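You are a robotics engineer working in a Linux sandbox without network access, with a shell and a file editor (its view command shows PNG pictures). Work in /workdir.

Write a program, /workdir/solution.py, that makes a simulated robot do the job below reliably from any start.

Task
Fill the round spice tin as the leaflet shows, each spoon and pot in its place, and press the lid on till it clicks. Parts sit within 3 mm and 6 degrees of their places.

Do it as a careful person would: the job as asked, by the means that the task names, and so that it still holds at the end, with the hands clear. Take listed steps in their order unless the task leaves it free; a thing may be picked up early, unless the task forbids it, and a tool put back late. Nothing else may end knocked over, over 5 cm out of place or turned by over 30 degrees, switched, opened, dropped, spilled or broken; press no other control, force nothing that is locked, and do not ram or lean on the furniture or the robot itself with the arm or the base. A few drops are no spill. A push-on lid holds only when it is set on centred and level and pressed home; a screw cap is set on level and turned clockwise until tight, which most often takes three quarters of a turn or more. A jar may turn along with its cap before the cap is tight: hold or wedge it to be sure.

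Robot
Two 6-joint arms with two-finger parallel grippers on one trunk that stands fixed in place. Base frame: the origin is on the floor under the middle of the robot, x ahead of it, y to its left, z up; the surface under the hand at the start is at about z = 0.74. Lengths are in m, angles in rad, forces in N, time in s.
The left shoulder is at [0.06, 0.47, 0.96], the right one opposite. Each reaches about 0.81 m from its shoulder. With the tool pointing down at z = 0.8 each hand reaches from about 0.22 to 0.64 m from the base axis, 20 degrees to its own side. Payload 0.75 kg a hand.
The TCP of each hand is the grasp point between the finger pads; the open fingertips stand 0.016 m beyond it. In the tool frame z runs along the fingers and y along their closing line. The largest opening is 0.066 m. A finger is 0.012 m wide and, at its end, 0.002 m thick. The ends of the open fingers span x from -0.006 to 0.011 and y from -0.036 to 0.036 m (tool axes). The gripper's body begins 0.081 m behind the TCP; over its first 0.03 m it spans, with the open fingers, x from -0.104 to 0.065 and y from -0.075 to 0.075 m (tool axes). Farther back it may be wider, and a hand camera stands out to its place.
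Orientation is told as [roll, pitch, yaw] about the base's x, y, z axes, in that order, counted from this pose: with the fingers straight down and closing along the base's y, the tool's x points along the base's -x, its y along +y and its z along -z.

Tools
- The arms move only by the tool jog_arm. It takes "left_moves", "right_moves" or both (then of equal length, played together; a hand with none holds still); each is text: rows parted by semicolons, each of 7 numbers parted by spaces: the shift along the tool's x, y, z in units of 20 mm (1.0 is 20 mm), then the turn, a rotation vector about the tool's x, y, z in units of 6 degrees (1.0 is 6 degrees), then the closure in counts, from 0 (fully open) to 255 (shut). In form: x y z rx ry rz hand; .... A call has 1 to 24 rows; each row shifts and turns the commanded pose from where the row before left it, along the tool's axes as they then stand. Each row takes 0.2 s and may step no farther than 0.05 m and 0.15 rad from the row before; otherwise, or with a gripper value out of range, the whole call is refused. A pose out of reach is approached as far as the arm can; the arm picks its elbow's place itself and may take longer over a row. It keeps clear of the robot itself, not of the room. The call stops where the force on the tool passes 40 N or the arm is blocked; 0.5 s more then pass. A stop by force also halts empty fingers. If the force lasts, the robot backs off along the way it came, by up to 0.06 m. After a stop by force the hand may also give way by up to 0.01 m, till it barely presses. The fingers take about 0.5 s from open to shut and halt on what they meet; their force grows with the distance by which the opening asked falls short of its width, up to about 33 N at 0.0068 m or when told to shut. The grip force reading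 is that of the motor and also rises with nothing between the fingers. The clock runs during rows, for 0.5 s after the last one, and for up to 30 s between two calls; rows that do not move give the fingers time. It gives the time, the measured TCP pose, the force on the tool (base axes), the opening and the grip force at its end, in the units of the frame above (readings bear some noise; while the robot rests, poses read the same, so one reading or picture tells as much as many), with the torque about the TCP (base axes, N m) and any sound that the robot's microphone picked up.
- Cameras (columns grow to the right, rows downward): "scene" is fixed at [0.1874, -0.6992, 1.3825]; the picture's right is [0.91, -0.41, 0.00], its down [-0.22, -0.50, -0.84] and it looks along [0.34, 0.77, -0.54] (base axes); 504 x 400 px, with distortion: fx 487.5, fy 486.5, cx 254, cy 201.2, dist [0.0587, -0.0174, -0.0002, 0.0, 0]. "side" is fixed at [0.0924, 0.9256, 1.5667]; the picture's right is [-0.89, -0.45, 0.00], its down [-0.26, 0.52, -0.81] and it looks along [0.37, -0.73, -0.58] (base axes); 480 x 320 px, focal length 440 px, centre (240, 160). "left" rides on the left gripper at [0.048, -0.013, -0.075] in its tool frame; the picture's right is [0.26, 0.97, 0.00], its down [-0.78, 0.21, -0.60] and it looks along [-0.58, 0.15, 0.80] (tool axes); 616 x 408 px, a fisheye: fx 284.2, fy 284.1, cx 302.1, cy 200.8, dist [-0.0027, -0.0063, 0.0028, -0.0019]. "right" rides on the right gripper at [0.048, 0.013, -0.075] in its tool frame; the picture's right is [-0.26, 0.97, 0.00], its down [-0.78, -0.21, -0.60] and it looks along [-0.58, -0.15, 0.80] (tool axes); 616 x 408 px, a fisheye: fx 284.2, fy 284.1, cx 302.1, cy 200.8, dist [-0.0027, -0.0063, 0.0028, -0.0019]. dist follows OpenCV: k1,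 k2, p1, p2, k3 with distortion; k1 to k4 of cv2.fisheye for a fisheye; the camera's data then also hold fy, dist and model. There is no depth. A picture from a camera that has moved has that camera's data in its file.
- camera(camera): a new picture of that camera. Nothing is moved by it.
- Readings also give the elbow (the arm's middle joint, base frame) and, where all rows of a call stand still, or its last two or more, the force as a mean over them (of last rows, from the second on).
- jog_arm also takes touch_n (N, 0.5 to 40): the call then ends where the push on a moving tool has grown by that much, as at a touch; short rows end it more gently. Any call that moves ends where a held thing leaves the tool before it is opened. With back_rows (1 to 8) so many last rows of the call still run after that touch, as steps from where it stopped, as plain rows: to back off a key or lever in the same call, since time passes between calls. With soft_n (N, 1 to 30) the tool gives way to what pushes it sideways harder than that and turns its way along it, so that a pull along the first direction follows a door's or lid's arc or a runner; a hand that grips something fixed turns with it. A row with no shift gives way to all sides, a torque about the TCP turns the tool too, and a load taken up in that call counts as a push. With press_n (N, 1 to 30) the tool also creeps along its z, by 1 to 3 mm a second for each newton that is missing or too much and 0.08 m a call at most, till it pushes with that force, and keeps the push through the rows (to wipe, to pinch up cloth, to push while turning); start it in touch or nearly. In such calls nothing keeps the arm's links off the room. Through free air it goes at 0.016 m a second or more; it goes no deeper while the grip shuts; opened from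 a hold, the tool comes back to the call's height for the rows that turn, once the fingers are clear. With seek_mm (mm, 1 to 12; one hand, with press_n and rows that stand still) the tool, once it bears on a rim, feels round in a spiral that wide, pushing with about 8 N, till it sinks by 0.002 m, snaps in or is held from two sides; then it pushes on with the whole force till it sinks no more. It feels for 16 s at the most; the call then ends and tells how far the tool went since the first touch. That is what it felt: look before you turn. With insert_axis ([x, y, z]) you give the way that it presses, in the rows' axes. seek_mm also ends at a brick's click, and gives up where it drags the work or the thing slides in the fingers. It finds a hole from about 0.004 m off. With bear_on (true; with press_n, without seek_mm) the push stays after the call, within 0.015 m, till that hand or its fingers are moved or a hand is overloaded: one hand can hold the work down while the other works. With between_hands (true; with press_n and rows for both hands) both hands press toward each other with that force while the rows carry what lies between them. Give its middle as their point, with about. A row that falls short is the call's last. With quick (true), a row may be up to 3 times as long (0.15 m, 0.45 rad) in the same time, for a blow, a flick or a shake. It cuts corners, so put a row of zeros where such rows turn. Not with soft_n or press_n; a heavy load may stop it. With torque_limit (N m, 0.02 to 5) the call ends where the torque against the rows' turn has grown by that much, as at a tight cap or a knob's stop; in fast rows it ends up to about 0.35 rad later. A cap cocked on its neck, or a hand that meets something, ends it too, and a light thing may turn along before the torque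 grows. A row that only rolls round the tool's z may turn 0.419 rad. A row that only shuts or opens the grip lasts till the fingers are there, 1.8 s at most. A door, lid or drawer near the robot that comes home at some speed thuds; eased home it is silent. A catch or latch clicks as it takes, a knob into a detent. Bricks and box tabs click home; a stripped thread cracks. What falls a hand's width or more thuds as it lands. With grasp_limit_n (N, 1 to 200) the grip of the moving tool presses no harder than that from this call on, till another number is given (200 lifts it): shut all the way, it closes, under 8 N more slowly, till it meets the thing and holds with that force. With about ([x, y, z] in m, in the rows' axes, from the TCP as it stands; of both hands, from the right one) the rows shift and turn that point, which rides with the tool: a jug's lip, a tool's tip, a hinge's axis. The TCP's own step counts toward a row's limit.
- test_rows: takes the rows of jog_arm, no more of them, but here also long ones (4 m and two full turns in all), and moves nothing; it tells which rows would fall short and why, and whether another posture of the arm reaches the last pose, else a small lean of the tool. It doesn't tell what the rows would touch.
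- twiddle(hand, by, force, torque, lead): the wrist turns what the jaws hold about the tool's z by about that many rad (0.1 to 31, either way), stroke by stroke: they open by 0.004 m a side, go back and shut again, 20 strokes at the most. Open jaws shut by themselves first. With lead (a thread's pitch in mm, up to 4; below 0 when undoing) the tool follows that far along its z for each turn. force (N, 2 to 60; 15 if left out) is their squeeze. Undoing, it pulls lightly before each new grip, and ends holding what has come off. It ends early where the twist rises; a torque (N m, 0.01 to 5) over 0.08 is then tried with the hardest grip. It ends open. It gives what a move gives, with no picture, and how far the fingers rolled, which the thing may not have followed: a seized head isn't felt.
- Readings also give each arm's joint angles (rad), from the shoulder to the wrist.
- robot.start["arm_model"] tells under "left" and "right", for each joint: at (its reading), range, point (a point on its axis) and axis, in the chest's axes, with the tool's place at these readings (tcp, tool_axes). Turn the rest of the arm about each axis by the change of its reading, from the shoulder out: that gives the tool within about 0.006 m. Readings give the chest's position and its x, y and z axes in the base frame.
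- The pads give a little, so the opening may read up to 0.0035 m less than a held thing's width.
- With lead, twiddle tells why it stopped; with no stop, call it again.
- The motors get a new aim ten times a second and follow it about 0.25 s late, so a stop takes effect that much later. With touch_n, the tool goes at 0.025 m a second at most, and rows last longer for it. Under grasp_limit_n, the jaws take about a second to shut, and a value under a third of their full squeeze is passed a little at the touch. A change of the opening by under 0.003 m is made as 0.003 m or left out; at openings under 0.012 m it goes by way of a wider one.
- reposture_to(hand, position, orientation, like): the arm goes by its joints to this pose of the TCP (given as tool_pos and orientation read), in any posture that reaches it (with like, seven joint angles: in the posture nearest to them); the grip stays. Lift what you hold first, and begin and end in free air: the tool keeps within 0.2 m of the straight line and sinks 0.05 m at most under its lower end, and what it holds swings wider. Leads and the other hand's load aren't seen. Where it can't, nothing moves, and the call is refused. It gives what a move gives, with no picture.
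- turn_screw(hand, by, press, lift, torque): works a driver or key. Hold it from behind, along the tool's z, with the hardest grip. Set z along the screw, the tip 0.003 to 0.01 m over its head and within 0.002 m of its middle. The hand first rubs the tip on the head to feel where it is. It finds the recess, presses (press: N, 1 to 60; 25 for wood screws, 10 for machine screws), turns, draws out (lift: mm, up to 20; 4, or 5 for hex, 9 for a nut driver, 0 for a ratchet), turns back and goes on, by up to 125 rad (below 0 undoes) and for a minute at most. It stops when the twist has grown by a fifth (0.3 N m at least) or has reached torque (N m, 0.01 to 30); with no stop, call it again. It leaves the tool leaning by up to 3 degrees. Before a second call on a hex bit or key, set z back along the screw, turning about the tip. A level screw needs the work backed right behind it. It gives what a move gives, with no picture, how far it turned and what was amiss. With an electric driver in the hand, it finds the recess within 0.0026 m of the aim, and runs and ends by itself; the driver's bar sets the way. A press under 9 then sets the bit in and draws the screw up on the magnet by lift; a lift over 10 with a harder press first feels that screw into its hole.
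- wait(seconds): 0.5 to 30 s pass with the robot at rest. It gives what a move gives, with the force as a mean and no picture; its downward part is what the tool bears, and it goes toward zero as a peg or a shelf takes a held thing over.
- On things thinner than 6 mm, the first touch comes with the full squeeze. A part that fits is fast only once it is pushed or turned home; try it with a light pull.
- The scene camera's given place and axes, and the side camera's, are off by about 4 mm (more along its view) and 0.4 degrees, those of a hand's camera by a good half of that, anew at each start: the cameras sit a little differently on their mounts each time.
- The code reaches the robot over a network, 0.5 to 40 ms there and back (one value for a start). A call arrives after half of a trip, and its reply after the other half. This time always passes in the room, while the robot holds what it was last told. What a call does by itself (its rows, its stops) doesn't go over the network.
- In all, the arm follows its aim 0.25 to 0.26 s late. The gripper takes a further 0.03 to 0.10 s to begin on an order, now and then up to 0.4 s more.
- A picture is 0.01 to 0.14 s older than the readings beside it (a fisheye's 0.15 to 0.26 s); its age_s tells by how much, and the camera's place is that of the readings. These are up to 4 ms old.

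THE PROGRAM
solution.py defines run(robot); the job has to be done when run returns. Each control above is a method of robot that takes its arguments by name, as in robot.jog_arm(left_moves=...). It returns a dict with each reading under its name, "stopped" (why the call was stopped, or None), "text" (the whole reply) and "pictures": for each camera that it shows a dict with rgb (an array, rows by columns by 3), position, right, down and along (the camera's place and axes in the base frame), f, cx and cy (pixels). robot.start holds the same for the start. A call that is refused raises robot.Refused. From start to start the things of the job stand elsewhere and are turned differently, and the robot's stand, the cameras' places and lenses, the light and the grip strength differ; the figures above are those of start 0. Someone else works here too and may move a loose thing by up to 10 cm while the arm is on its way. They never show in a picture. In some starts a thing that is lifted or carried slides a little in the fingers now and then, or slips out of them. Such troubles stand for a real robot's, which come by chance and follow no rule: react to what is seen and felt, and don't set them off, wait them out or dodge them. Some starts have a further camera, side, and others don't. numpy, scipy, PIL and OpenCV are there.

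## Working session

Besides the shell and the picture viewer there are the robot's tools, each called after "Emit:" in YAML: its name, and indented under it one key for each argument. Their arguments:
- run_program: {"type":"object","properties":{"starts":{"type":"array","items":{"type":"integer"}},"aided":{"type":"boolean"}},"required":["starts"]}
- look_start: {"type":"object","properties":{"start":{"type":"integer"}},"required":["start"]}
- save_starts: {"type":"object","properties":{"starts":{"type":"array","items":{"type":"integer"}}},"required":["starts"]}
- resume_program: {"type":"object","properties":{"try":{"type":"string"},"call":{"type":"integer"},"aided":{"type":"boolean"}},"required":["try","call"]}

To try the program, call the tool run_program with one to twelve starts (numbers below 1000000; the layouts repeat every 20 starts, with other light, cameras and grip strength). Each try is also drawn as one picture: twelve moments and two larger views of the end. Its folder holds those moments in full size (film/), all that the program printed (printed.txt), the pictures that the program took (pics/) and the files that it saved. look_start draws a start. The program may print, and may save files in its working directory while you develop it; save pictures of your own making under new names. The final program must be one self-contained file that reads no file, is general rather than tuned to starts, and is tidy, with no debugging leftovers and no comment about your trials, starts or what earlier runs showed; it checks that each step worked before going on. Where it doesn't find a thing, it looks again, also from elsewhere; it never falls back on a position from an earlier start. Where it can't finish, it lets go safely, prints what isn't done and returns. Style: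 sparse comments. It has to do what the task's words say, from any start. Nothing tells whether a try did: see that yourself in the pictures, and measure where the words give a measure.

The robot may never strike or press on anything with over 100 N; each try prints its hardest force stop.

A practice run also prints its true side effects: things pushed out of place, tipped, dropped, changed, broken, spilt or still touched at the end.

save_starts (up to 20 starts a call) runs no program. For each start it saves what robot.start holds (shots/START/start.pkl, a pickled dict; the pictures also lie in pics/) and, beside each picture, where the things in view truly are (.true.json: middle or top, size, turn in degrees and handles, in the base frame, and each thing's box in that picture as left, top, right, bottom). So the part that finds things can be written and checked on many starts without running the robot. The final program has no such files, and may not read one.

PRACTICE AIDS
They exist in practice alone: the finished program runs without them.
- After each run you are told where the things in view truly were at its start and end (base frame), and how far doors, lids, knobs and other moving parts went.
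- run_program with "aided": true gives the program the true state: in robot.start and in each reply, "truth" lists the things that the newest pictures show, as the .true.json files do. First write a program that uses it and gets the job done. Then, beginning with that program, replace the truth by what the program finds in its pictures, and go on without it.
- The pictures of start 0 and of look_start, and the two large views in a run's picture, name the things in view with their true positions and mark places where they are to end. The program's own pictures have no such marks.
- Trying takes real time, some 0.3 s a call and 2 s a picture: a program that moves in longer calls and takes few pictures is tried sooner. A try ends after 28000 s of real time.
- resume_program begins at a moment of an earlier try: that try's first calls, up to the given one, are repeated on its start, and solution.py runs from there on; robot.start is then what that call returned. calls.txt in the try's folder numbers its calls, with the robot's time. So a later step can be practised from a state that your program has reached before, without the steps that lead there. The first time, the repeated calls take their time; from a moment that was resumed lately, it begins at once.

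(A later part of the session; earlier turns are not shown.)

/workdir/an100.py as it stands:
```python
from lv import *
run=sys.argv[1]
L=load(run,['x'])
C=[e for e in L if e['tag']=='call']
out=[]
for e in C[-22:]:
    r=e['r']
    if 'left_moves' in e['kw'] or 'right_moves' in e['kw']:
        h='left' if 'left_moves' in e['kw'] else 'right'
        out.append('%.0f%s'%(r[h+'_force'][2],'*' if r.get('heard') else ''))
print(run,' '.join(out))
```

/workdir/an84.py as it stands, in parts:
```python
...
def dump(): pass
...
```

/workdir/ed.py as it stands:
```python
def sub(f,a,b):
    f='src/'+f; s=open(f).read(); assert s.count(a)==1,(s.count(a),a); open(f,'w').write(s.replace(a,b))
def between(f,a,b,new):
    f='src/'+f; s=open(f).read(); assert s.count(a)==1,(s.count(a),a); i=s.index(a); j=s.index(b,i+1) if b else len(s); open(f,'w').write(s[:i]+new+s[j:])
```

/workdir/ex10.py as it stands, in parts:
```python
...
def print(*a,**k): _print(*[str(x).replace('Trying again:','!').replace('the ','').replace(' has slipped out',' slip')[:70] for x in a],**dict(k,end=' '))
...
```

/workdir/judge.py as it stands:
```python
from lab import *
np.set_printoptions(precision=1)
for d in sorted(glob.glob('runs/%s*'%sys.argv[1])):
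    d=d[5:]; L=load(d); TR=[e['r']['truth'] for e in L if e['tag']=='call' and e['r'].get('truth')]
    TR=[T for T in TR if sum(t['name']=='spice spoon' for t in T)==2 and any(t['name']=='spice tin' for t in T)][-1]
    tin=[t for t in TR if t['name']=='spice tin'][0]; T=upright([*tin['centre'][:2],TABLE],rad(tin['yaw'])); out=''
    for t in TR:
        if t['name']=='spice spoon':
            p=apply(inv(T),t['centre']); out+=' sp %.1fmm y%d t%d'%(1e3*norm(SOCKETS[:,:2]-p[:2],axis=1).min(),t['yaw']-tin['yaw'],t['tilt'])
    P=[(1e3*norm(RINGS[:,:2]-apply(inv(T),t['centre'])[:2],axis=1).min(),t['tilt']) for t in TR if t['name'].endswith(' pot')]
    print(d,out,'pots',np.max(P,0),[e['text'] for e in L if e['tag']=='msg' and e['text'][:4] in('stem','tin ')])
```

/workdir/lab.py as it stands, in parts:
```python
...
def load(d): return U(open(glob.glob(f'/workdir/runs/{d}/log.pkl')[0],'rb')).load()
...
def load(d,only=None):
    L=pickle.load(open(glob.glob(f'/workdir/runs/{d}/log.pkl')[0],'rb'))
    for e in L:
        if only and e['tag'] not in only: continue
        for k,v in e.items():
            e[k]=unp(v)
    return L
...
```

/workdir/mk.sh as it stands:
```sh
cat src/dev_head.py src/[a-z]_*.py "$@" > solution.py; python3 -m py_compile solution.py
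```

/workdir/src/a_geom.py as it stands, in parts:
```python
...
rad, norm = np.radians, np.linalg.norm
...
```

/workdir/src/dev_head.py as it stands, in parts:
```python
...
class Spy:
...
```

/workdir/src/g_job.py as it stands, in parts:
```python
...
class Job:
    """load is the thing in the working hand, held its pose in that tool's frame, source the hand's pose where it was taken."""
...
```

```bash
cd /workdir && cat src/d_things.py src/e_things.py
```

```text
# ---------------------------------------------------------------- the tin (frame on the table under its middle)

TIN_RADIUS, TIN_HEIGHT, FLOOR = 0.1, 0.041, 0.003
RING_PITCH, RING_RADIUS, RING_HEIGHT = 0.0646, 0.0276, 0.0146
RINGS = np.vstack([np.zeros(3), RING_PITCH * heading(rad(60) * np.arange(6))])
CAP_RADIUS, WINDOW_RADIUS, CAP_HEIGHT, KNOB_HEIGHT = 0.0253, 0.022, 0.0538, 0.064
SOCKETS, SOCKET_HEIGHT = 0.0783 * heading(rad([-90, -30])), 0.022
REST_HEIGHT, REST_PLATE = 0.026, 0.008


def over_wall(points, eye):
    """Which points in the tin are seen over its wall."""
    crossing = points + (eye - points) * ((TIN_HEIGHT - points[:, 2:]) / (eye[2] - points[:, 2:]))
    return norm(crossing[:, :2], axis=1) < TIN_RADIUS - 0.003


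def tin_outline(eye, filled=()):
    points, along = (np.vstack(part) for part in zip(*(circle(ring + RING_HEIGHT * UP, RING_RADIUS, 36) for ring in RINGS)))
    seen = over_wall(points, eye) & ~np.isin(np.arange(len(points)) // 36, filled)
    rim = circle(TIN_HEIGHT * UP, TIN_RADIUS, 120)[0]
    near = rim[:, :2] @ eye[:2] > TIN_RADIUS ** 2
    return [(points[seen], along[seen], ridge), (*circle(TIN_HEIGHT * UP, TIN_RADIUS - 0.0015 * near, 120), any_edge)]


def socket_outline(eye):
    edges = []
    for socket in SOCKETS:
        rim, bore = arc(eye - socket, 0.0076, 0.021, False, 32), circle(0.0205 * UP, 0.0044, 16)
        for (points, along), response in ((rim, leaves_brass), (bore, brighter)):
            seen = over_wall(points + socket, eye)
            edges.append((points[seen] + socket, along[seen], response))
    return edges


def socket_tints(view, tin):
    """How much brass shows in each of the six gaps between the rings, from the first socket's on."""
    patch = np.vstack([circle(np.zeros(3), r, 12)[0] for r in (0.003, 0.006)])
    tints = np.full(6, np.nan)
    for k in range(6):
        points = apply(upright(np.zeros(3), rad(60) * k), SOCKETS[0] + SOCKET_HEIGHT * UP + patch)
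        if over_wall(points, apply(inv(tin), view.eye)).all() and view.sees(apply(tin, points)).all():
            tints[k] = brass(view.sample(view.project(apply(tin, points)))).mean()
    return tints


def floor_colour(view, tin):
    points = apply(tin, np.vstack([circle(ring + FLOOR * UP, 0.015, 12)[0] for ring in RINGS]))
    return np.median(view.sample(view.project(points))[view.sees(points)], 0)


def sixth_turn(T, k):
    return T @ upright(np.zeros(3), rad(60) * k)


def turned_like(T, other):
    return sixth_turn(T, round(wrap(yaw_of(other) - yaw_of(T)) / rad(60)))


def tin_spots(view, middle, half, yaw=0.0, filled=()):
    """Likely poses of the tin within a twelfth of a turn of this yaw; the filled rings show as pots' caps."""
    step, level = 0.0015, frame(np.r_[middle[:2], TABLE])
    rings, caps = (roundness(*view.plan(shifted(level, z * UP), half, step), radius / step, 1.5)
                   for z, radius in ((RING_HEIGHT, RING_RADIUS), (FLOOR + CAP_HEIGHT, CAP_RADIUS)))
    yaws = yaw + rad(np.arange(-30, 30, 3))
    scores = [sum(np.roll(caps if k in filled else rings, (-ring[:2] / step).round().astype(int), (0, 1))
                  for k, ring in enumerate(apply(upright(np.zeros(3), yaw), RINGS))) for yaw in yaws]
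    best, turn, points = np.max(scores, 0), yaws[np.argmax(scores, 0)], grid(level, half, step)
    return [upright(points[s], turn[s]) for s in peaks(best, 10, 4)]


def find_tin(view, middle, half=0.3):
    """The empty tin, as it lies from this view."""
    fits = [Fit([view], tin_outline, T, [0.02] * 3 + [0.1] * 3, (8, 6, 4, 3, 2, 2)) for T in tin_spots(view, middle, half)]
    return max((f for f in fits if f.share > 0.55 and f.count > 130), key=lambda f: f.share, default=None)


# ---------------------------------------------------------------- calibration

def fit_mount(views):
    """The camera's place on the hand, from the open fingers, which stay dark while the background changes."""
    view = copy.copy(views[0])
    view.tool, view.soft = np.eye(4), np.max([v.soft for v in views], 0)
    outline = []
    for side in (1, -1):
        corners = (FINGER_OUTLINE + [0, view.opening / 2, 0]) * [1, side, 1]
        for a, b in zip(corners, corners[1:]):
            points, along = segment(a + 0.12 * (b - a), b + 0.12 * (a - b), 12)
            outline.append((points, side * along, brighter))
    fit = Fit([view], lambda eye: outline, np.eye(4), [0.003] * 3 + [0.004] * 3, (20, 14, 8, 4, 2), masked=False)
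    if fit.share < 0.6:
        raise Trouble("the fingers were not seen")
    return inv(fit.pose) @ view.mount


def fit_errors(arms, sights, tin):
    """The arms' reading errors and the tin's pose from sights: (arm, view, the tin's fit)."""
    n = len(ERROR_SPREAD)
    noise = np.array([np.hypot([0.0005] * 3 + [0.002] * 3, np.diag(np.linalg.inv(fit.weight)) ** 0.5) for _, _, fit in sights])

    def misses(x):
        goal = nudged(tin, np.r_[x[-3:-1], 0, 0, 0, x[-1]])
        errors = {arm: x[n * i:n * i + n] for i, arm in enumerate(arms)}
        seen = [arm.pose_at(view.q, errors[arm]) @ inv(view.tool) @ fit.pose for arm, view, fit in sights]
        return np.array([gap(goal, T) for T in seen]) / noise

    spread = np.r_[np.tile(ERROR_SPREAD, len(arms)), 0.1, 0.1, 0.5]
    x = np.r_[np.concatenate([arm.errors for arm in arms]), 0, 0, 0]
    J = np.array([(misses(x + d) - misses(x)).ravel() for d in np.diag(spread) * 1e-3]).T * 1e3
    for scale in (100, 10, 3, 2, 2):
        r = misses(x).ravel()
        w = 1 / (1 + (r / scale) ** 2)
        x = x - spread * np.linalg.solve(J.T @ (w[:, None] * J) + np.eye(len(x)), J.T @ (w * r) + x / spread)
    for i, arm in enumerate(arms):
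        arm.errors = x[n * i:n * i + n]
    return nudged(tin, np.r_[x[-3:-1], 0, 0, 0, x[-1]])


# ---------------------------------------------------------------- pots, spoons and lid

# How far a fit may shift and turn: a standing thing, a seated one, a held one (ahead of the fingers, across them and up).
STANDING = np.array([0.006, 0.006, 0.0012, 0.02, 0.02, 0.5])
SEATED = np.array([0.001, 0.001, 0.001, 0.06, 0.06, 0.3])
HELD = np.array([0.002, 0.001, 0.003, 0.05, 0.12, 0.08])
STEP, GAPE = 0.0012, 0.01
TILTS, LEANS, AZIMUTHS = rad(np.arange(0, 64, 4)), rad(np.arange(-48, 60, 8)), rad(np.arange(0, 360, 10))


def stands(pose):
    return lean_of(pose) < rad(10)


def around(pose):
    return [pose] + [shifted(pose, d) for d in 0.003 * heading(rad(np.arange(0, 360, 60)))]


class Thing:
    """Its frame lies under its middle, z up; place is that frame's goal in the tin.

    solids are cylinders (x, y, radius, top), the first of them opaque. It is gripped at grip_height, with the tool's
    point pad there (tip, where it has fallen); the fingers open to release. entry is the height over its goal at which
    it begins to go in, drop the one at which it is let go. likeness maps, over a plane, how much each spot looks like
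    the thing's place. Once fallen, it is sought by its colour at levels over the table, and then tried about its middle
    at each of the leans, in so many bearings, on each of the floors.
    """

    round = True
    pad = tip = np.array([0.004, 0, 0.005])
    best_tilt = 0

    def __init__(self, name, place):
        self.name, self.place = name, place
        self.pose, self.seated, self.relayed, self.tries = None, False, False, 0

    @property
    def grip_point(self):
        return self.grip_height * UP

    @property
    def screen(self):
        _, _, radius, top = self.solids[0]
        return apply(self.pose, top / 2 * UP) - top / 2 * UP, radius + 0.001, top

    def starts(self, view, pose, seated):
        return [pose]

    def likeliest(self, view, pose):
        """The pose shifted to the spot nearby that looks most like the thing's."""
        score = self.likeness(view, frame(pose[:3, 3]), 12 * STEP)[0]
        return frame(grid(frame(pose[:3, 3]), 12 * STEP, STEP).reshape(-1, 3)[score.argmax()], pose[:3, :3])

    def doubles(self, pose):
        """Other poses that look much the same."""
        return []

    def spin(self, azimuth):
        """How far fingers that close from this azimuth turn the thing."""
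        return 0

    def grip_cost(self, azimuth, tilt):
        return 0.6 * (tilt - self.best_tilt) ** 2 + 10 * max(tilt - TILTS[-1], 0)

    def grip(self, azimuth, tilt):
        """The hand's pose in the thing's frame."""
        return hand_pose(self.grip_point, azimuth, tilt) @ frame(-self.pad)

    def gripped(self, tool, opening):
        """The thing's pose once the fingers have closed on it."""
        return self.pose

    def turn_cost(self, turn):
        return 0 if self.round or abs(wrap(turn)) < 0.01 else 1 + 0.5 * abs(wrap(turn))

    def best(self, fits, ease=0.0):
        best = max(fits, key=lambda f: f.merit * min(f.count / self.least_count, 1))
        note('fit', name=self.name, T=best.pose, share=best.share, count=best.count, n=len(fits), v=best.views[0], w=best.views[-1], guess=best.guess)
        enough = best.count > self.least_count * (1 if best.share < 0.6 else 0.6)
        return best if enough and best.share > self.least_share * (1 - ease) else None

    def fit(self, views, pose, seated=False):
        """The thing at rest near this pose, or None."""
        socketed = SEATED if seated else SEATED * [6, 6, 1, 1, 1, 1.6]
        spread, pivot = (STANDING, self.grip_point) if self.round else (socketed, np.zeros(3))
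        starts, ease = (self.starts(views[0], pose, seated), 0) if stands(pose) else (around(pose), 0.3)
        return self.best([Fit(views, self.outline(T), T, spread, self.reaches, pivot) for T in starts], ease)

    def fit_held(self, views, pose, free):
        """The thing in the fingers of the first view, or None; it may have slid and swung."""
        axes, at = rot(azimuth_of(views[0].tool) * UP), frame(self.grip_point)
        starts = [nudged(pose @ at, np.r_[slide * UP + shift * axes[:, 0], swing * axes[:, 1]]) @ inv(at)
                  for swing in rad([0, 8, -8]) for slide in (0, -0.004, 0.004, -0.009, -0.014) for shift in (0, -0.003, 0.003)]
        return self.best([Fit(views, self.outline(T), T, HELD, self.reaches, self.grip_point, axes) for T in starts], 0.25)

    @staticmethod
    def assign(things, spots, views):
        """A pose or None for each of these things of one kind; the first gets the one that stands farthest to a side."""
        found, thing = [], things[0]
        for _, T in spots[:len(things) + 3]:
            near = nearest(views, apply(T, thing.grip_point))
            fits = sorted(filter(None, (thing.fit([view], T) for view in near[:3])), key=lambda f: -f.merit)
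            if fits and max(f.share for f in fits) > 0.5:
                pose = upright(np.r_[fits[0].pose[:2, 3], T[2, 3]], yaw_of(fits[0].pose))
                found.append((thing.evidence(near[:4], pose)[0], pose))
        note('msg', text='assign %s %s' % (thing.name, np.round([item[0] for item in found], 2)))
        poses = [pose for merit, pose in sorted(found, key=lambda item: -item[0])[:len(things)] if merit > thing.least_evidence]
        return sorted(poses, key=lambda T: -abs(T[1, 3])) + [None] * len(things)

    def resting(self, R, spot):
        """The pose, turned like this, in which it touches the table with its middle over the spot."""
        lowest = min(R[2] @ [x, y, z] - radius * np.sin(lean_of(R)) for x, y, radius, top in self.solids for z in (0, top))
        return frame(np.r_[(spot - R @ self.middle)[:2], TABLE - lowest], R)

    def haunts(self, views):
        """Where the views agree on the thing's colour."""
        points, total, weight = box(np.arange(0.2, 0.72, 0.004), np.arange(-0.34, 0.34, 0.004), TABLE + self.levels), -1.5, 0.5
        points = points.reshape(170, -1, 3)
        for view in views:
            seen = view.sees(points) & (unit(view.eye - points)[..., 2] > 0.6)
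            hue = cv2.GaussianBlur(self.hue(view), (0, 0), 140 * self.width)
            total, weight = total + seen * np.log(view.sample(view.project(points), hue) + 0.03), weight + seen
        score, points = np.exp(total / weight).reshape(170, 130, -1), points.reshape(170, 130, -1, 3)
        return [points[s][score[s].argmax()] for s in peaks(score.max(-1) - 0.35 * score.max(), 5, 6)]

    def evidence(self, views, pose):
        """How well edges and colours bear out the thing near this pose, and where."""
        pose = Fit(views, self.outline(pose), pose, [0.004] * 3 + [0.15] * 3, (5, 3, 2), self.middle).pose
        fits = [Fit([view], self.outline(pose), pose, [0.001] * 3 + [0.02] * 3, (3, 2), self.middle) for view in views]
        edges = sum(fit.merit * fit.seen for fit in fits) / (30 + sum(fit.seen for fit in fits))
        return edges + self.colouring(views, [fit.pose for fit in fits]), pose

    def colouring(self, views, poses):
        """Reward for the thing's colour where it belongs, less a charge for that colour where it does not."""
        own, other = [], [0.5]
        for view, T in zip(views, poses):
            hue = self.hue(view)
            for values, points in zip((own, other), self.marks(apply(inv(T), view.eye))):
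                if len(points):
                    values.extend(view.sample(view.project(apply(T, points)), hue)[view.sees(apply(T, points))])
        return 0.4 * sum(own) / (len(own) + 2) - 0.3 * sum(other) / (len(other) + 1)

    def search(self, views, tin):
        """The thing's pose however it has fallen, or None. Its present pose, if any, is favoured."""
        turns = [rot(a * UP) @ rot([lean, 0, 0]) for lean in self.leans
                 for a in np.linspace(0, 2 * np.pi, 1 + int(self.bearings * abs(np.sin(lean))), endpoint=False)]
        steps, place = 0.003 * np.arange(-5, 6), tin @ self.place
        near = nearest(views, apply(place, self.middle))[:4]
        found = [self.evidence(near, T) for T in self.starts(near[0], place, True)]
        if self.pose is not None:
            found.append((self.evidence(nearest(views, apply(self.pose, self.middle))[:4], self.pose)[0] + 0.1, self.pose))
        for spot in self.haunts(views):
            near = nearest(views, spot)[:4]
            poses = [shifted(self.resting(R, spot), floor * UP) for R in turns for floor in self.floors]
            here = [self.evidence(near, T) for T in sweep(near, self.outline, poses, spot, box(steps, steps, [-0.003, 0, 0.003]))]
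            found += here + [self.evidence(near, T) for T in self.doubles(max(here, key=lambda item: item[0])[1])]
        merit, pose = max(found, key=lambda item: item[0] + 0.03 * item[1][2, 2])
        note('search', name=self.name, found=found, T=pose, merit=merit, v=nearest(views, apply(pose, self.middle))[0])
        if merit < self.least_evidence:
            return self.pose
        flat = self.laid_flat(pose)
        on_table = pose[:3, 2] @ flat[:3, 2] > 0.985 and abs(apply(pose - flat, self.middle)[2]) < 0.005
        return flat if on_table and norm((pose - tin)[:2, 3]) > TIN_RADIUS else pose

    def laid_flat(self, pose):
        """The nearest pose in which it stands or lies on the bare table."""
        side, lean = np.copysign(rad(90), pose[2, 1]), round(lean_of(pose) / rad(90))
        R = rot((np.arctan2(pose[1, 2], pose[0, 2]) + side) * UP) @ rot([lean * side, 0, 0])
        return self.resting(R, apply(pose, self.middle))

    def sits(self, tin):
        miss = gap(tin @ self.place @ frame(self.grip_point / 2), self.pose @ frame(self.grip_point / 2))
        note('sits', name=self.name, miss=miss)
        square = self.round or abs(miss[5]) < rad(4)
        return norm(miss[:2]) < 0.003 and abs(miss[2]) < 0.005 and norm(miss[3:5]) < rad(3.5) and square


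class Pot(Thing):
    solids = [(0, 0, 0.0253, 0.054)]
    width, thickness, release, grip_height, entry, drop = 0.0506, 0.0506, 0.057, 0.046, RING_HEIGHT - FLOOR, 0.001
    reaches, least_share, least_count, least_likeness = (7, 4, 3, 2), 0.45, 30, 0.9
    middle, leans, bearings, least_evidence = 0.027 * UP, rad(np.arange(0, 181, 12)), 30, 0.45
    levels, floors = np.arange(0.026, 0.12, 0.012), [0.002, 0.012, 0.056]

    def __init__(self, name, ring, tint):
        super().__init__(name + " pot", frame(RINGS[ring] + FLOOR * UP))
        self.ring, self.tint = ring, np.array(tint)

    @staticmethod
    def tint_of(rgb, white):
        """Logarithms of red over green, blue over green and green."""
        return np.log((rgb + 10) / (white + 10)) @ [[1, 0, 0], [-1, -1, 1], [0, 1, 0]]

    @staticmethod
    def tint_at(view, pose):
        points = apply(pose, np.vstack([circle(0.054 * UP, r, 16)[0] for r in (0.004, 0.008, 0.012, 0.016)]))
        return Pot.tint_of(np.median(view.sample(view.project(points))[view.sees(points)], 0), view.white)

    def unlike(self, tint):
        return norm((tint - self.tint) / [0.08 + 0.1 * abs(self.tint[0]), 0.07 + 0.3 * abs(self.tint[1]), 0.25], axis=-1)

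    def hue(self, view):
        if self.name not in view.hues:
            view.hues[self.name] = np.exp(-0.4 * self.unlike(self.tint_of(view.soft, view.white)) ** 2).astype(np.float32)
        return view.hues[self.name]

    def marks(self, eye):
        """Points that show the spice, and points of the steel cap unless the spice is as grey as that."""
        steep = unit(eye - self.middle)[2]
        side = CAP_RADIUS * heading(np.arctan2(eye[1], eye[0]) + np.linspace(-0.7, 0.7, 7))
        spice = [p + z * UP for p in side for z in (0.008, 0.02, 0.04) if abs(steep) < 0.8]
        cap = [p + 0.05 * UP for p in side if abs(steep) < 0.8]
        spice += [p for p in circle((steep > 0) * CAP_HEIGHT * UP, 0.012, 12)[0] if abs(steep) > 0.4]
        cap += [p for p in circle(CAP_HEIGHT * UP, 0.0237, 16)[0] if steep > 0.4]
        return spice, cap if norm(self.tint[:2]) > 0.15 else []

    @staticmethod
    def assign(things, spots, views):
        costs = np.full((len(things), len(spots) + len(things)), 4.0)
        for j, (score, T) in enumerate(spots):
            top = T[:3, 3] + 0.054 * UP
            tints = [Pot.tint_at(view, T) for view in views
                     if unit(view.eye - top)[2] > 0.6 and view.sees(circle(top, 0.02, 12)[0]).mean() > 0.5]
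            costs[:, j] = [pot.unlike(np.median(tints, 0)) + 4 * max(1.3 - score, 0) if tints else 9 for pot in things]
        note('costs', costs=costs, spots=spots)
        return [spots[j][1] if j < len(spots) else None for j in linear_sum_assignment(costs)[1]]

    def outline(self, pose):
        def edges(eye):
            top = [circle(CAP_HEIGHT * UP, radius, 40) for radius in (WINDOW_RADIUS, CAP_RADIUS)]
            parts = top if eye[2] > CAP_HEIGHT else [arc(eye, CAP_RADIUS, CAP_HEIGHT, True, 40)]
            parts += [arc(eye, CAP_RADIUS, 0.0461, True)]
            if stands(pose):
                parts += [flanks(eye, CAP_RADIUS, np.linspace(0.016, 0.052, 7))]
            else:
                parts += [flanks(eye, CAP_RADIUS, np.linspace(0.004, 0.052, 12)), arc(eye, 0.0248, 0.001, eye[2] > 0, 40)]
            return [(*part, any_edge) for part in parts]
        return edges

    def doubles(self, pose):
        return [pose @ frame(self.middle + d * UP, rot([flip, 0, 0])) @ frame(-self.middle)
                for flip in (0, np.pi) for d in (-0.008, 0, 0.008)]

    def loose_grips(self):
        """Hand poses that take it by its sides or its ends however it lies, each with the point and the width gripped."""
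        axis = self.pose[:3, 2]
        for azimuth, tilt in itertools.product(AZIMUTHS, LEANS):
            R = hand_pose(np.zeros(3), azimuth, tilt)[:3, :3]
            along = R[:, 1] @ axis
            if abs(along) < 0.3:
                line, width = unit(R[:, 1] - along * axis), self.width
                point = self.middle - 0.019 * np.clip(1.4 * R[:, 2] @ axis, -1, 1) * UP
            elif abs(along) > 0.93:
                line, width = np.sign(along) * axis, MAX_OPENING - GAPE
                point = self.middle - 0.014 * R[:, 2] @ self.pose[:3, :3]
            else:
                continue
            yield frame(apply(self.pose, point), rot(np.cross(R[:, 1], line)) @ R) @ frame(-self.tip), point, width

    def likeness(self, view, T, half):
        rgb, seen = view.plan(T @ frame(CAP_HEIGHT * UP), half + 24 * STEP, STEP)
        score = roundness(rgb, seen, WINDOW_RADIUS / STEP, 0.8) + roundness(rgb, seen, CAP_RADIUS / STEP, 0.8)
        return score[24:-24, 24:-24], cv2.blur(seen.astype(np.float32), (43, 43))[24:-24, 24:-24] > 0.75

    def starts(self, view, pose, seated):
        return [pose] + around(self.likeliest(view, pose))


class Spoon(Thing):
    """Its bowl is wide along x and opens toward -y."""

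    round = False
    solids = [(0, 0, 0.005, 0.062), (-0.006, -0.0008, 0.004, 0.059), (0.006, -0.0008, 0.004, 0.059)]
    tip, best_tilt = FINGERTIP - [0, 0, 0.002], rad(28)
    width, thickness, release, grip_height, entry, drop = 0.02, 0.009, 0.027, 0.051, SOCKET_HEIGHT - FLOOR, 0.002
    reaches, least_share, least_count, least_likeness = (14, 8, 4, 2, 2), 0.37, 15, 0.15
    middle, leans, bearings, least_evidence = 0.051 * UP, rad(np.r_[66:115:12, -114:-65:12]), 60, 0.45
    levels, floors = np.arange(0.004, 0.04, 0.006), [0.001, 0.01]

    def __init__(self, socket):
        super().__init__("spoon", frame(SOCKETS[socket] + FLOOR * UP))

    @property
    def pad(self):
        return np.array([0.0033, 0, 0.001]) if stands(self.pose) else self.tip

    def loose_grips(self):
        """Hand poses that take its bowl by the edges, or its stem, however it lies, each with the point and the width gripped."""
        for azimuth, tilt, height in itertools.product(AZIMUTHS, LEANS, (self.grip_height, 0.022, 0.009)):
            T = hand_pose(apply(self.pose, height * UP), azimuth, tilt) @ frame(-self.tip)
            if abs(T[:3, 1] @ self.pose[:3, 0]) > 0.72 if height == self.grip_height else abs(T[:3, 1] @ self.pose[:3, 2]) < 0.5:
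                yield T, height * UP, self.width if height == self.grip_height else self.thickness

    def starts(self, view, pose, seated):
        spots = [pose] if seated else [pose, self.likeliest(view, pose)]
        return [T @ upright(np.zeros(3), turn) for T in spots for turn in rad(np.arange(0, 360, 45))]

    @staticmethod
    def by_edges(azimuth):
        return abs(np.cos(azimuth)) < np.cos(rad(55))

    def spin(self, azimuth):
        return 0 if self.by_edges(azimuth) else wrap(2 * azimuth) / 2

    def grip_cost(self, azimuth, tilt):
        return super().grip_cost(azimuth, tilt) + self.by_edges(azimuth) * (1.5 + 4 * np.cos(azimuth) ** 2)

    def grip(self, azimuth, tilt):
        roll = 0 if self.by_edges(azimuth) else np.sign(np.cos(azimuth)) * TOE_IN
        return hand_pose(self.grip_point, azimuth, tilt) @ frame(R=rot([roll, 0, 0])) @ frame(-self.pad)

    def gripped(self, tool, opening):
        """The bowl's rim comes to lie flat on a finger, unless the fingers have caught it by its edges."""
        if opening > self.thickness + 0.003:
            return self.pose
        face = tool[:3, :3] @ [0, np.sign(self.pose[:3, 1] @ tool[:3, 1]) * np.cos(TOE_IN), -np.sin(TOE_IN)]
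        stem = unit(self.pose[:3, 2] - face * (self.pose[:3, 2] @ face))
        return frame(apply(self.pose, self.grip_point), np.c_[np.cross(face, stem), face, stem]) @ frame(-self.grip_point)

    @staticmethod
    def stem(eye, low, high):
        z = np.arange(max(low, 0.002), high, 0.002)
        parts = [flanks(eye, np.interp(z, [0.027, 0.039], [0.0033, 0.00225]), z)] + [arc(eye, 0.003, 0, True, 16)] * int(low <= 0)
        return [np.vstack(part) for part in zip(*parts)]

    def outline(self, pose):
        centre, axes = np.array([0, -0.0033, 0.051]), np.array([0.00965, 0.0077, 0.00965])

        def edges(eye):
            points, along = self.stem(eye, TABLE + REST_HEIGHT - pose[2, 3] if lean_of(pose) < 0.5 else 0, 0.039)
            e, d = (eye - centre) / axes, unit((points - eye) / axes)
            clear = norm(e - (d @ e)[:, None] * d, axis=1) > 1.1
            return [(*shell(eye, centre, axes), leaves_brass), (points[clear], along[clear], leaves_brass)]
        return edges

    def fit_held(self, views, pose, free):
        """By the stem alone, since the fingers hide the bowl; its end counts only while it hangs free."""
        def edges(eye):
            return [(*self.stem(eye, low, 0.037), leaves_brass)]

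        axes, at = rot(azimuth_of(views[0].tool) * UP), frame(self.grip_point)
        low, spread = (0, HELD) if free else (0.016, HELD * [1, 1, 0.1, 1, 1, 1])
        starts = [nudged(pose @ at, np.r_[slide * UP, swing * axes[:, 1]]) @ inv(at)
                  for swing in rad([0, 8, -8, 16, -16]) for slide in ([0, -0.005] if free else [0])]
        return self.best([Fit(views, edges, T, spread, self.reaches, self.grip_point, axes) for T in starts])

    def likeness(self, view, T, half):
        rgb, seen = view.plan(T @ frame(self.grip_point), half, STEP)
        return cv2.GaussianBlur(small_brass(rgb, 21), (0, 0), 2.5), cv2.erode(seen.astype(np.uint8), disc(21)) > 0

    def hue(self, view):
        if self.name not in view.hues:
            view.hues[self.name] = np.minimum(small_brass(view.soft, 31) / 0.25, 1)
        return view.hues[self.name]

    def marks(self, eye):
        """Points on the spoon, and points beside it."""
        z = np.arange(0.004, 0.06, 0.004)
        return z[:, None] * UP, flanks(eye, np.where(z < 0.038, 0.007, 0.014), z)[0]


class Lid(Thing):
    solids = [(0, 0, 0.014, 0.064), (0, 0, 0.1035, 0.039)]
    width, thickness, release, grip_height, entry, drop = 0.0276, 0.0276, 0.045, 0.056, 0.012, 0.002
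    reaches, least_share, least_count, least_likeness = (12, 7, 4, 2, 2), 0.3, 30, 0.4
    middle, leans, bearings, least_evidence = 0.03 * UP, rad(np.arange(0, 30, 3)), 110, 0.25
    floors = [0.002, 0.013, 0.024, 0.035]

    def __init__(self):
        super().__init__("lid", frame(0.0345 * UP))

    def outline(self, pose):
        return self.edges

    @staticmethod
    def edges(eye):
        return [(*circle(0.039 * UP, 0.1027, 120), any_edge), (*circle(0.0045 * UP, 0.1035, 120), dark_line),
                (*flanks(eye, 0.0138, np.linspace(0.052, 0.061, 5)), any_edge),
                (*arc(eye, 0.0109, 0.039, True, 24), any_edge), (*arc(eye, 0.0134, 0.064, False, 24), any_edge)]

    def likeness(self, view, T, half):
        plans = [view.plan(T @ frame(z * UP), half, STEP) for z in (0.0045, 0.039)]
        score = sum(roundness(rgb, seen, 0.103 / STEP, 1.5) for rgb, seen in plans)
        return score, cv2.blur(plans[0][1].astype(np.float32), (171, 171)) > 0.55

    def haunts(self, views):
        for view in views:
            view.screens = []
        return [T[:3, 3] + 0.05 * UP for _, T in spots_of(self, views, 8) if abs(T[1, 3]) < 0.3][:4]

    def colouring(self, views, poses):
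        return 0


def leaflet():
    """The parts in the leaflet's order; each pot with its ring and the tint of its spice."""
    return [Spoon(1), Spoon(0),
            Pot("salt", 0, (0.02, 0, 0.47)),
            Pot("cardamom", 3, (-0.21, -0.5, 0.03)),
            Pot("turmeric", 2, (0.27, -0.85, 0.15)),
            Pot("chilli", 1, (0.84, -0.12, -0.55)),
            Pot("coriander", 6, (0.14, -0.29, 0.17)),
            Pot("pepper", 5, (0.03, -0.04, -0.62)),
            Pot("cumin", 4, (0.26, -0.26, -0.44)),
            Lid()]


def spots_of(thing, views, count):
    """Where the views agree on a thing like this, standing on the table: (likeness, pose), best first."""
    area, half = frame([0.54, 0, TABLE + REST_PLATE * isinstance(thing, Spoon)]), 330 * STEP
    points, total, weight = grid(area, half, STEP), 0, 0
    for view in views:
        score, seen = thing.likeness(view, area, half)
        steep = seen & (norm(points[..., :2] - view.eye[:2], axis=-1) < 1.3 * (view.eye[2] - TABLE - 0.05))
        total = total + steep * cv2.dilate(score, np.ones((5, 5), np.uint8))
        weight = weight + steep
    score = cv2.GaussianBlur((total / (weight + 0.5)).astype(np.float32), (0, 0), 1.5)
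    return [(score[s], frame(points[s])) for s in peaks(score - thing.least_likeness, 15, count)]
```

```bash
cd /workdir && cat > an101.py <<'EOF'
from lv import *
run=sys.argv[1]
try: L=load(run,['x'])
except Exception as e: sys.exit()
tr=None; out=[]; last=None
for e in L:
    if e['tag']=='call' and e['r'].get('truth'): tr=e['r']['truth']
    if e['tag']=='fit' and e['name']=='spoon': last=e
    if e['tag']=='sits' and e['name']=='spoon' and tr:
        tin=[t for t in tr if t['name']=='spice tin']; sp=[t for t in tr if t['name']=='spice spoon']
        if not tin or not sp: continue
        s=min(sp,key=lambda t:norm(np.array(t['centre'][:2])-last['T'][:2,3]))
        y=(s['yaw']-tin[0]['yaw']+180)%360-180
        if abs(y)<12: out.append('%.1f/%d'%(np.degrees(e['miss'][5]),y))
print(run,' '.join(out))
EOF
for d in runs/03[2-6]_*; do python3 an101.py ${d#runs/}; done
```

```text
032_start58 -1.0/-2 -28.6/-2 -1.0/-2 -2.5/-2 0.8/1 -6.9/1 0.5/1 -0.6/-1 -0.3/-1 0.2/-1 -2.4/-2 0.5/0 -2.7/-2 1.1/0
032_start59 -2.3/-2 -13.4/-2 -1.3/-2 2.0/1
032_start60 -1.1/-2
032_start61 0.1/-1
032_start62 -0.3/-1 1.6/1 -0.2/0 -0.7/2
033_start63 10.1/11 -20.4/11 12.3/11 0.4/-1
033_start64 -0.6/-1 -2.6/-1 -0.5/-1 0.1/-1 -2.0/-2 171.4/-2 -1.2/-2 -0.7/-1 0.0/0 -0.0/-1 0.7/-1 1.3/-1 -0.4/-2 -0.2/0 -2.0/-2
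033_start65 -0.1/1 6.9/1 0.3/1 -0.7/0
033_start66 -1.3/0 4.9/0 1.8/0 -2.0/-2
033_start67 0.5/0
033_start68 -0.9/-2
034_start63 -0.4/0 6.1/5 14.5/5 14.8/5 -2.2/-2 2.1/1 -0.1/-3 -1.7/-3 -2.8/-3 -1.6/-1 2.3/1 -3.7/-1
034_start65 -1.5/-1
034_start66 -9.6/-9 -20.6/-9 -7.6/-9 -1.0/-1 -1.3/-1 -1.5/-1 -2.0/-1
034_start68 1.5/1
035_start69 8.5/9 10.3/9 9.5/9 -0.1/0 -0.0/0 0.9/0 -4.1/0 0.1/0 3.5/0 -2.2/0 -0.6/0 -1.2/0
035_start70 9.9/11 11.0/11 11.2/11 1.0/0
035_start71 8.6/8 12.1/8 8.4/8 0.2/-1 0.2/1 0.7/0 3.7/1
035_start72 11.4/11 11.4/11 11.4/11 -0.2/-1 -1.4/-1 -1.1/-1 -6.1/-1 5.3/-1 4.9/-1 -0.7/0 -0.2/-1 -0.2/0
035_start73 10.3/10 10.6/10 9.7/10 -1.7/-1 1.6/1 -0.3/-1 -1.5/1
035_start74 0.1/0 10.4/11 10.2/11 10.3/11 0.1/1 19.6/7 1.7/1 -0.2/7 5.7/7 -3.2/-2 -2.3/-2 -0.8/0 -0.3/0 0.2/0 0.0/0 0.1/1
036_start75 0.9/1 9.8/10 11.3/10 11.1/10 -0.9/-1 0.2/1 0.1/-1
036_start76 -0.3/0 -0.9/0 -2.4/-1 5.4/4 -0.1/4 5.2/4 -1.5/-1 0.4/-1 -0.4/-1
036_start77 10.7/10 12.9/10 10.7/10 1.7/1 -0.1/0 1.0/0 1.2/0 -0.3/0 1.3/1 -0.2/1
036_start78 -1.2/0 -0.1/0 0.1/0 -0.9/0
036_start79 0.1/0 -1.6/-1 0.3/0 -1.8/-1
036_start80 0.2/0 0.4/0 0.6/-1 -0.2/0
036_start81 -0.1/-1 -0.5/0 -1.7/-2 -1.2/0
036_start82 1.1/0 2.1/0 1.3/0 -0.6/-1 1.4/1 -0.8/-1 3.3/1
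036_start83 -0.1/-1 -0.9/-1 -1.0/-1 -0.8/-2
036_start84 -0.2/0 0.6/0 -0.7/0 -2.9/0 2.2/0 -2.6/0 -0.2/0 3.6/0
```

```bash
cd /workdir && python3 - <<'EOF'
from ed import *
sub('e_things.py','''        square = self.round or abs(miss[5]) < rad(4)
''','''        square = self.round or abs(miss[5]) < rad(4.2 if self.seated else 3)
''')
EOF
cat > ex11.py <<'EOF'


_run=run; _press=Job.press_lid
def _twice(j):
    _press(j)
    if j.closed and not getattr(j,'again',0):
        j.again=1; j.closed=False; print('again')
Job.press_lid=_twice
def run(robot):
    try: _run(Spy(robot))
    finally: dump()
EOF
sh mk.sh ex11.py
```

```text
(no output)
```

Emit:
run_program:
  starts: [88,89,90,91]
  aided: true

```text
start 88: the program ran to its end; ended at 1164 s after 701 calls; force stops 0; side effects: none; picture: runs/041_start88/film.png
truly, at the start (base frame, m): spice tin middle [0.394, -0.115, 0.762], turned -90.0 degrees; salt pot middle [0.403, 0.112, 0.767], turned 86.0 degrees; chilli pot middle [0.534, 0.046, 0.767], turned 121.0 degrees; turmeric pot middle [0.325, 0.12, 0.767], turned 80.0 degrees; cardamom pot middle [0.307, 0.039, 0.767], turned 79.0 degrees; cumin pot middle [0.558, 0.138, 0.767], turned 83.0 degrees; pepper pot middle [0.434, 0.041, 0.767], turned 89.0 degrees; coriander pot middle [0.483, 0.122, 0.767], turned 92.0 degrees; spice spoon middle [0.646, 0.127, 0.779], turned -65.0 degrees; spice spoon middle [0.675, 0.064, 0.779], turned -65.0 degrees; spice tin lid middle [0.628, -0.133, 0.772], turned 93.0 degrees; mister pump middle [0.409, 0.215, 0.817], turned -90.0 degrees; mister cap middle [0.33, 0.225, 0.765], turned 90.0 degrees; kulfi cone middle [0.426, -0.319, 0.764], turned -90.0 degrees; cone lid middle [0.317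, -0.33, 0.75], turned 90.0 degrees; spray button middle [0.33, 0.288, 0.756], turned -90.0 degrees
truly, at the end (base frame, m): spice tin middle [0.395, -0.115, 0.762], turned -90.0 degrees; salt pot middle [0.395, -0.116, 0.771], turned -52.0 degrees; chilli pot middle [0.395, -0.18, 0.771], turned -150.0 degrees; turmeric pot middle [0.45, -0.148, 0.771], turned -79.0 degrees; cardamom pot middle [0.45, -0.083, 0.771], turned -41.0 degrees; cumin pot middle [0.394, -0.05, 0.771], turned -39.0 degrees; pepper pot middle [0.338, -0.083, 0.771], turned 69.0 degrees; coriander pot middle [0.338, -0.148, 0.771], turned -103.0 degrees; spice spoon middle [0.356, -0.183, 0.775], turned -90.0 degrees; spice spoon middle [0.317, -0.116, 0.775], turned -91.0 degrees; spice tin lid middle [0.395, -0.115, 0.806], turned 43.0 degrees; mister pump middle [0.409, 0.215, 0.817], turned -90.0 degrees; mister bottle middle [0.39, 0.362, 0.81], turned -90.0 degrees; spray button middle [0.33, 0.288, 0.756], turned -90.0 degrees; kulfi cone middle [0.426, -0.319, 0.764], turned -90.0 degrees; cone lid middle [0.317, -0.33, 0.75], turned 90.0 degrees
sp- sp+ sp+ sa+ ca+ tu+ ch- Trying again: the chilli pot is not where it was
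ch- ch+ co- co+ pe+ cu+ li+ again
The tin is filled and its lid has clicked home.

start 89: the program ran to its end; ended at 1150 s after 681 calls; force stops 0; side effects: none; picture: runs/041_start89/film.png
truly, at the start (base frame, m): spice tin middle [0.418, -0.108, 0.762], turned -86.0 degrees; salt pot middle [0.406, 0.134, 0.767], turned 90.0 degrees; chilli pot middle [0.478, 0.048, 0.767], turned 90.0 degrees; turmeric pot middle [0.336, 0.124, 0.767], turned 86.0 degrees; cardamom pot middle [0.332, 0.049, 0.767], turned 92.0 degrees; cumin pot middle [0.56, 0.103, 0.767], turned 61.0 degrees; pepper pot middle [0.405, 0.046, 0.767], turned 82.0 degrees; coriander pot middle [0.477, 0.136, 0.767], turned 99.0 degrees; spice spoon middle [0.677, 0.126, 0.779], turned -75.0 degrees; spice spoon middle [0.695, 0.058, 0.779], turned -75.0 degrees; spice tin lid middle [0.648, -0.113, 0.772], turned 91.0 degrees; mister pump middle [0.409, 0.215, 0.817], turned -90.0 degrees; mister cap middle [0.33, 0.225, 0.765], turned 90.0 degrees; spray button middle [0.33, 0.288, 0.756], turned -90.0 degrees; mister collar middle [0.41, 0.28, 0.76], turned 90.0 degrees; mister bottle middle [0.39, 0.362, 0.81], turned -90.0 degrees
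truly, at the end (base frame, m): spice tin middle [0.428, -0.102, 0.762], turned -86.0 degrees; salt pot middle [0.429, -0.101, 0.771], turned -24.0 degrees; chilli pot middle [0.433, -0.166, 0.771], turned 14.0 degrees; turmeric pot middle [0.486, -0.13, 0.771], turned -59.0 degrees; cardamom pot middle [0.482, -0.067, 0.771], turned -23.0 degrees; cumin pot middle [0.425, -0.037, 0.771], turned -46.0 degrees; pepper pot middle [0.371, -0.074, 0.771], turned 95.0 degrees; coriander pot middle [0.375, -0.137, 0.771], turned -107.0 degrees; spice spoon middle [0.395, -0.172, 0.775], turned -87.0 degrees; spice spoon middle [0.351, -0.107, 0.775], turned -86.0 degrees; spice tin lid middle [0.428, -0.102, 0.806], turned 45.0 degrees; mister pump middle [0.409, 0.215, 0.817], turned -90.0 degrees; mister bottle middle [0.39, 0.362, 0.81], turned -90.0 degrees; kulfi cone middle [0.426, -0.319, 0.764], turned -90.0 degrees; spray button middle [0.33, 0.288, 0.756], turned -90.0 degrees; cone lid middle [0.317, -0.33, 0.75], turned 90.0 degrees
sp- sp- sp+ sp+ sa+ ca+ tu+ ch+ co- co+ pe+ Trying again: the cumin pot is not where it was
cu+ li+ again
The tin is filled and its lid has clicked home.

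start 90: the program ran to its end; ended at 1284 s after 762 calls; force stops 0; side effects: none; picture: runs/041_start90/film.png
truly, at the start (base frame, m): spice tin middle [0.402, -0.118, 0.762], turned -82.0 degrees; salt pot middle [0.411, 0.128, 0.767], turned 94.0 degrees; chilli pot middle [0.488, 0.045, 0.767], turned 78.0 degrees; turmeric pot middle [0.298, 0.111, 0.767], turned 95.0 degrees; cardamom pot middle [0.337, 0.036, 0.767], turned 91.0 degrees; cumin pot middle [0.558, 0.127, 0.767], turned 95.0 degrees; pepper pot middle [0.409, 0.051, 0.767], turned 97.0 degrees; coriander pot middle [0.48, 0.151, 0.767], turned 88.0 degrees; spice spoon middle [0.661, 0.126, 0.779], turned -92.0 degrees; spice spoon middle [0.659, 0.056, 0.779], turned -92.0 degrees; spice tin lid middle [0.637, -0.131, 0.772], turned 89.0 degrees; mister pump middle [0.409, 0.215, 0.817], turned -90.0 degrees; mister cap middle [0.33, 0.225, 0.765], turned 90.0 degrees; spray button middle [0.33, 0.288, 0.756], turned -90.0 degrees; mister collar middle [0.41, 0.28, 0.76], turned 90.0 degrees; mister board middle [0.375, 0.3, 0.786], turned -90.0 degrees
truly, at the end (base frame, m): spice tin middle [0.41, -0.113, 0.762], turned -83.0 degrees; salt pot middle [0.41, -0.114, 0.771], turned -46.0 degrees; chilli pot middle [0.418, -0.178, 0.771], turned -63.0 degrees; turmeric pot middle [0.469, -0.139, 0.771], turned -63.0 degrees; cardamom pot middle [0.462, -0.075, 0.771], turned -44.0 degrees; cumin pot middle [0.402, -0.049, 0.771], turned -16.0 degrees; pepper pot middle [0.351, -0.088, 0.771], turned 88.0 degrees; coriander pot middle [0.358, -0.152, 0.771], turned 78.0 degrees; spice spoon middle [0.38, -0.185, 0.775], turned -85.0 degrees; spice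 spoon middle [0.333, -0.124, 0.775], turned -85.0 degrees; spice tin lid middle [0.41, -0.113, 0.806], turned 37.0 degrees; mister pump middle [0.409, 0.215, 0.817], turned -90.0 degrees; mister bottle middle [0.39, 0.362, 0.81], turned -90.0 degrees; cone lid middle [0.317, -0.33, 0.75], turned 90.0 degrees; kulfi cone middle [0.426, -0.319, 0.764], turned -90.0 degrees; spray button middle [0.33, 0.288, 0.756], turned -90.0 degrees
sp- sp+ sp+ sa+ Trying again: the cardamom pot is not where it was
ca+ tu+ ch+ co- co+ pe+ cu+ sp+ sp+ sp+ li+ again
The tin is filled and its lid has clicked home.

start 91: the program ran to its end; ended at 1089 s after 656 calls; force stops 0; side effects: none; picture: runs/041_start91/film.png
truly, at the start (base frame, m): spice tin middle [0.388, -0.11, 0.762], turned -97.0 degrees; salt pot middle [0.394, 0.148, 0.767], turned 84.0 degrees; chilli pot middle [0.483, 0.05, 0.767], turned 88.0 degrees; turmeric pot middle [0.313, 0.122, 0.767], turned 99.0 degrees; cardamom pot middle [0.325, 0.043, 0.767], turned 90.0 degrees; cumin pot middle [0.555, 0.137, 0.767], turned 84.0 degrees; pepper pot middle [0.41, 0.065, 0.767], turned 78.0 degrees; coriander pot middle [0.485, 0.141, 0.767], turned 91.0 degrees; spice spoon middle [0.64, 0.142, 0.779], turned -88.0 degrees; spice spoon middle [0.642, 0.072, 0.779], turned -88.0 degrees; spice tin lid middle [0.642, -0.104, 0.772], turned 95.0 degrees; kulfi cone middle [0.426, -0.319, 0.764], turned -90.0 degrees; cone lid middle [0.317, -0.33, 0.75], turned 90.0 degrees; cone rest middle [0.425, -0.355, 0.746], turned -90.0 degrees; kulfi cone middle [0.426, -0.391, 0.764], turned -90.0 degrees; cone lid middle [0.317, -0.404, 0.75], turned 90.0 degrees
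truly, at the end (base frame, m): spice tin middle [0.392, -0.108, 0.762], turned -97.0 degrees; salt pot middle [0.392, -0.108, 0.771], turned -56.0 degrees; chilli pot middle [0.384, -0.172, 0.771], turned -170.0 degrees; turmeric pot middle [0.444, -0.147, 0.771], turned -67.0 degrees; cardamom pot middle [0.452, -0.083, 0.771], turned -27.0 degrees; cumin pot middle [0.4, -0.043, 0.771], turned -32.0 degrees; pepper pot middle [0.341, -0.069, 0.771], turned 51.0 degrees; coriander pot middle [0.333, -0.133, 0.771], turned 166.0 degrees; spice spoon middle [0.345, -0.17, 0.775], turned -98.0 degrees; spice spoon middle [0.316, -0.1, 0.775], turned -95.0 degrees; spice tin lid middle [0.392, -0.108, 0.806], turned 38.0 degrees; mister pump middle [0.409, 0.215, 0.817], turned -90.0 degrees; mister bottle middle [0.39, 0.362, 0.81], turned -90.0 degrees; spray button middle [0.33, 0.288, 0.756], turned -90.0 degrees; cone lid middle [0.317, -0.33, 0.75], turned 90.0 degrees; kulfi cone middle [0.426, -0.319, 0.764], turned -90.0 degrees
sp+ sp+ sa+ ca+ tu+ ch- Trying again: the chilli pot is not where it was
ch+ co- co+ pe+ cu+ li+ again
The tin is filled and its lid has clicked home.
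```

```bash
cd /workdir && for s in 88 89 90 91; do python3 an100.py 041_start$s; python3 an101.py 041_start$s; done; python3 judge.py 041
```

```text
041_start88 19* 23 -5 2 2 3 2 4 8 14 20 22 23 27 30 32 -5 3 4
041_start88 10.6/11 15.0/11 12.0/11 -0.4/-1 -1.1/-1 -0.9/-1 -1.1/-1
041_start89 21 -4 4 3 3 2 5 12 18 18 20 22 26 28 32 35 -4 3 3
041_start89 -0.5/0 167.8/0 -6.1/0 -1.0/-1 0.4/-1 -1.1/-1 -2.8/0
041_start90 -5 3 2 0 2 1 4 7 11 18 21 24 26 28 31 35 -4 3 4
041_start90 9.4/10 17.8/10 11.2/10 -1.5/-2 0.3/0 -1.7/-2 -5.3/0 -17.5/0 5.7/0 -2.5/-2 -1.5/-2 -6.1/-2 -0.2/-2 -1.5/-2 -1.8/-2 -1.9/-2 -7.0/-2 -15.2/-2 3.5/-2 -1.6/-2 -1.7/-2 -2.2/-2
041_start91 16* 21 -6 3 0 3 3 6 12 14 19 21 24 28 31 34 -5 1 3
041_start91 -1.7/-1 1.3/2 -1.4/-1 0.5/2
041_start88  sp 0.2mm y0 t0 sp 1.0mm y-1 t0 pots [1.3 0. ] ['tin again [-0.  -0.4  0.1]', 'stem [0.2 0.4]', 'stem [-5.6  0.7]']
041_start89  sp 1.4mm y-1 t0 sp 1.2mm y0 t0 pots [1.6 0. ] ['tin again [-0.2  0.2 -0.1]', 'stem [-3.7  2. ]', 'stem [0.7 0.6]', 'stem [1.7 4.5]', 'stem [-3.6  3.8]']
041_start90  sp 0.6mm y-2 t0 sp 1.6mm y-2 t0 pots [1. 0.] ['tin again [-0.2 -0.1  0.1]', 'stem [-3.1  5.2]', 'stem [-0.6  0.4]', 'stem [-0.8  0. ]', 'stem [2.2 1.6]', 'stem [ 0.8 -0.4]', 'stem [1.5 0. ]']
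041_start91  sp 0.5mm y-1 t0 sp 2.3mm y2 t6 pots [0.9 0. ] ['tin again [ 0.2 -0.2  0. ]', 'stem [-3.  -0.8]', 'stem [0.9 1. ]']
```

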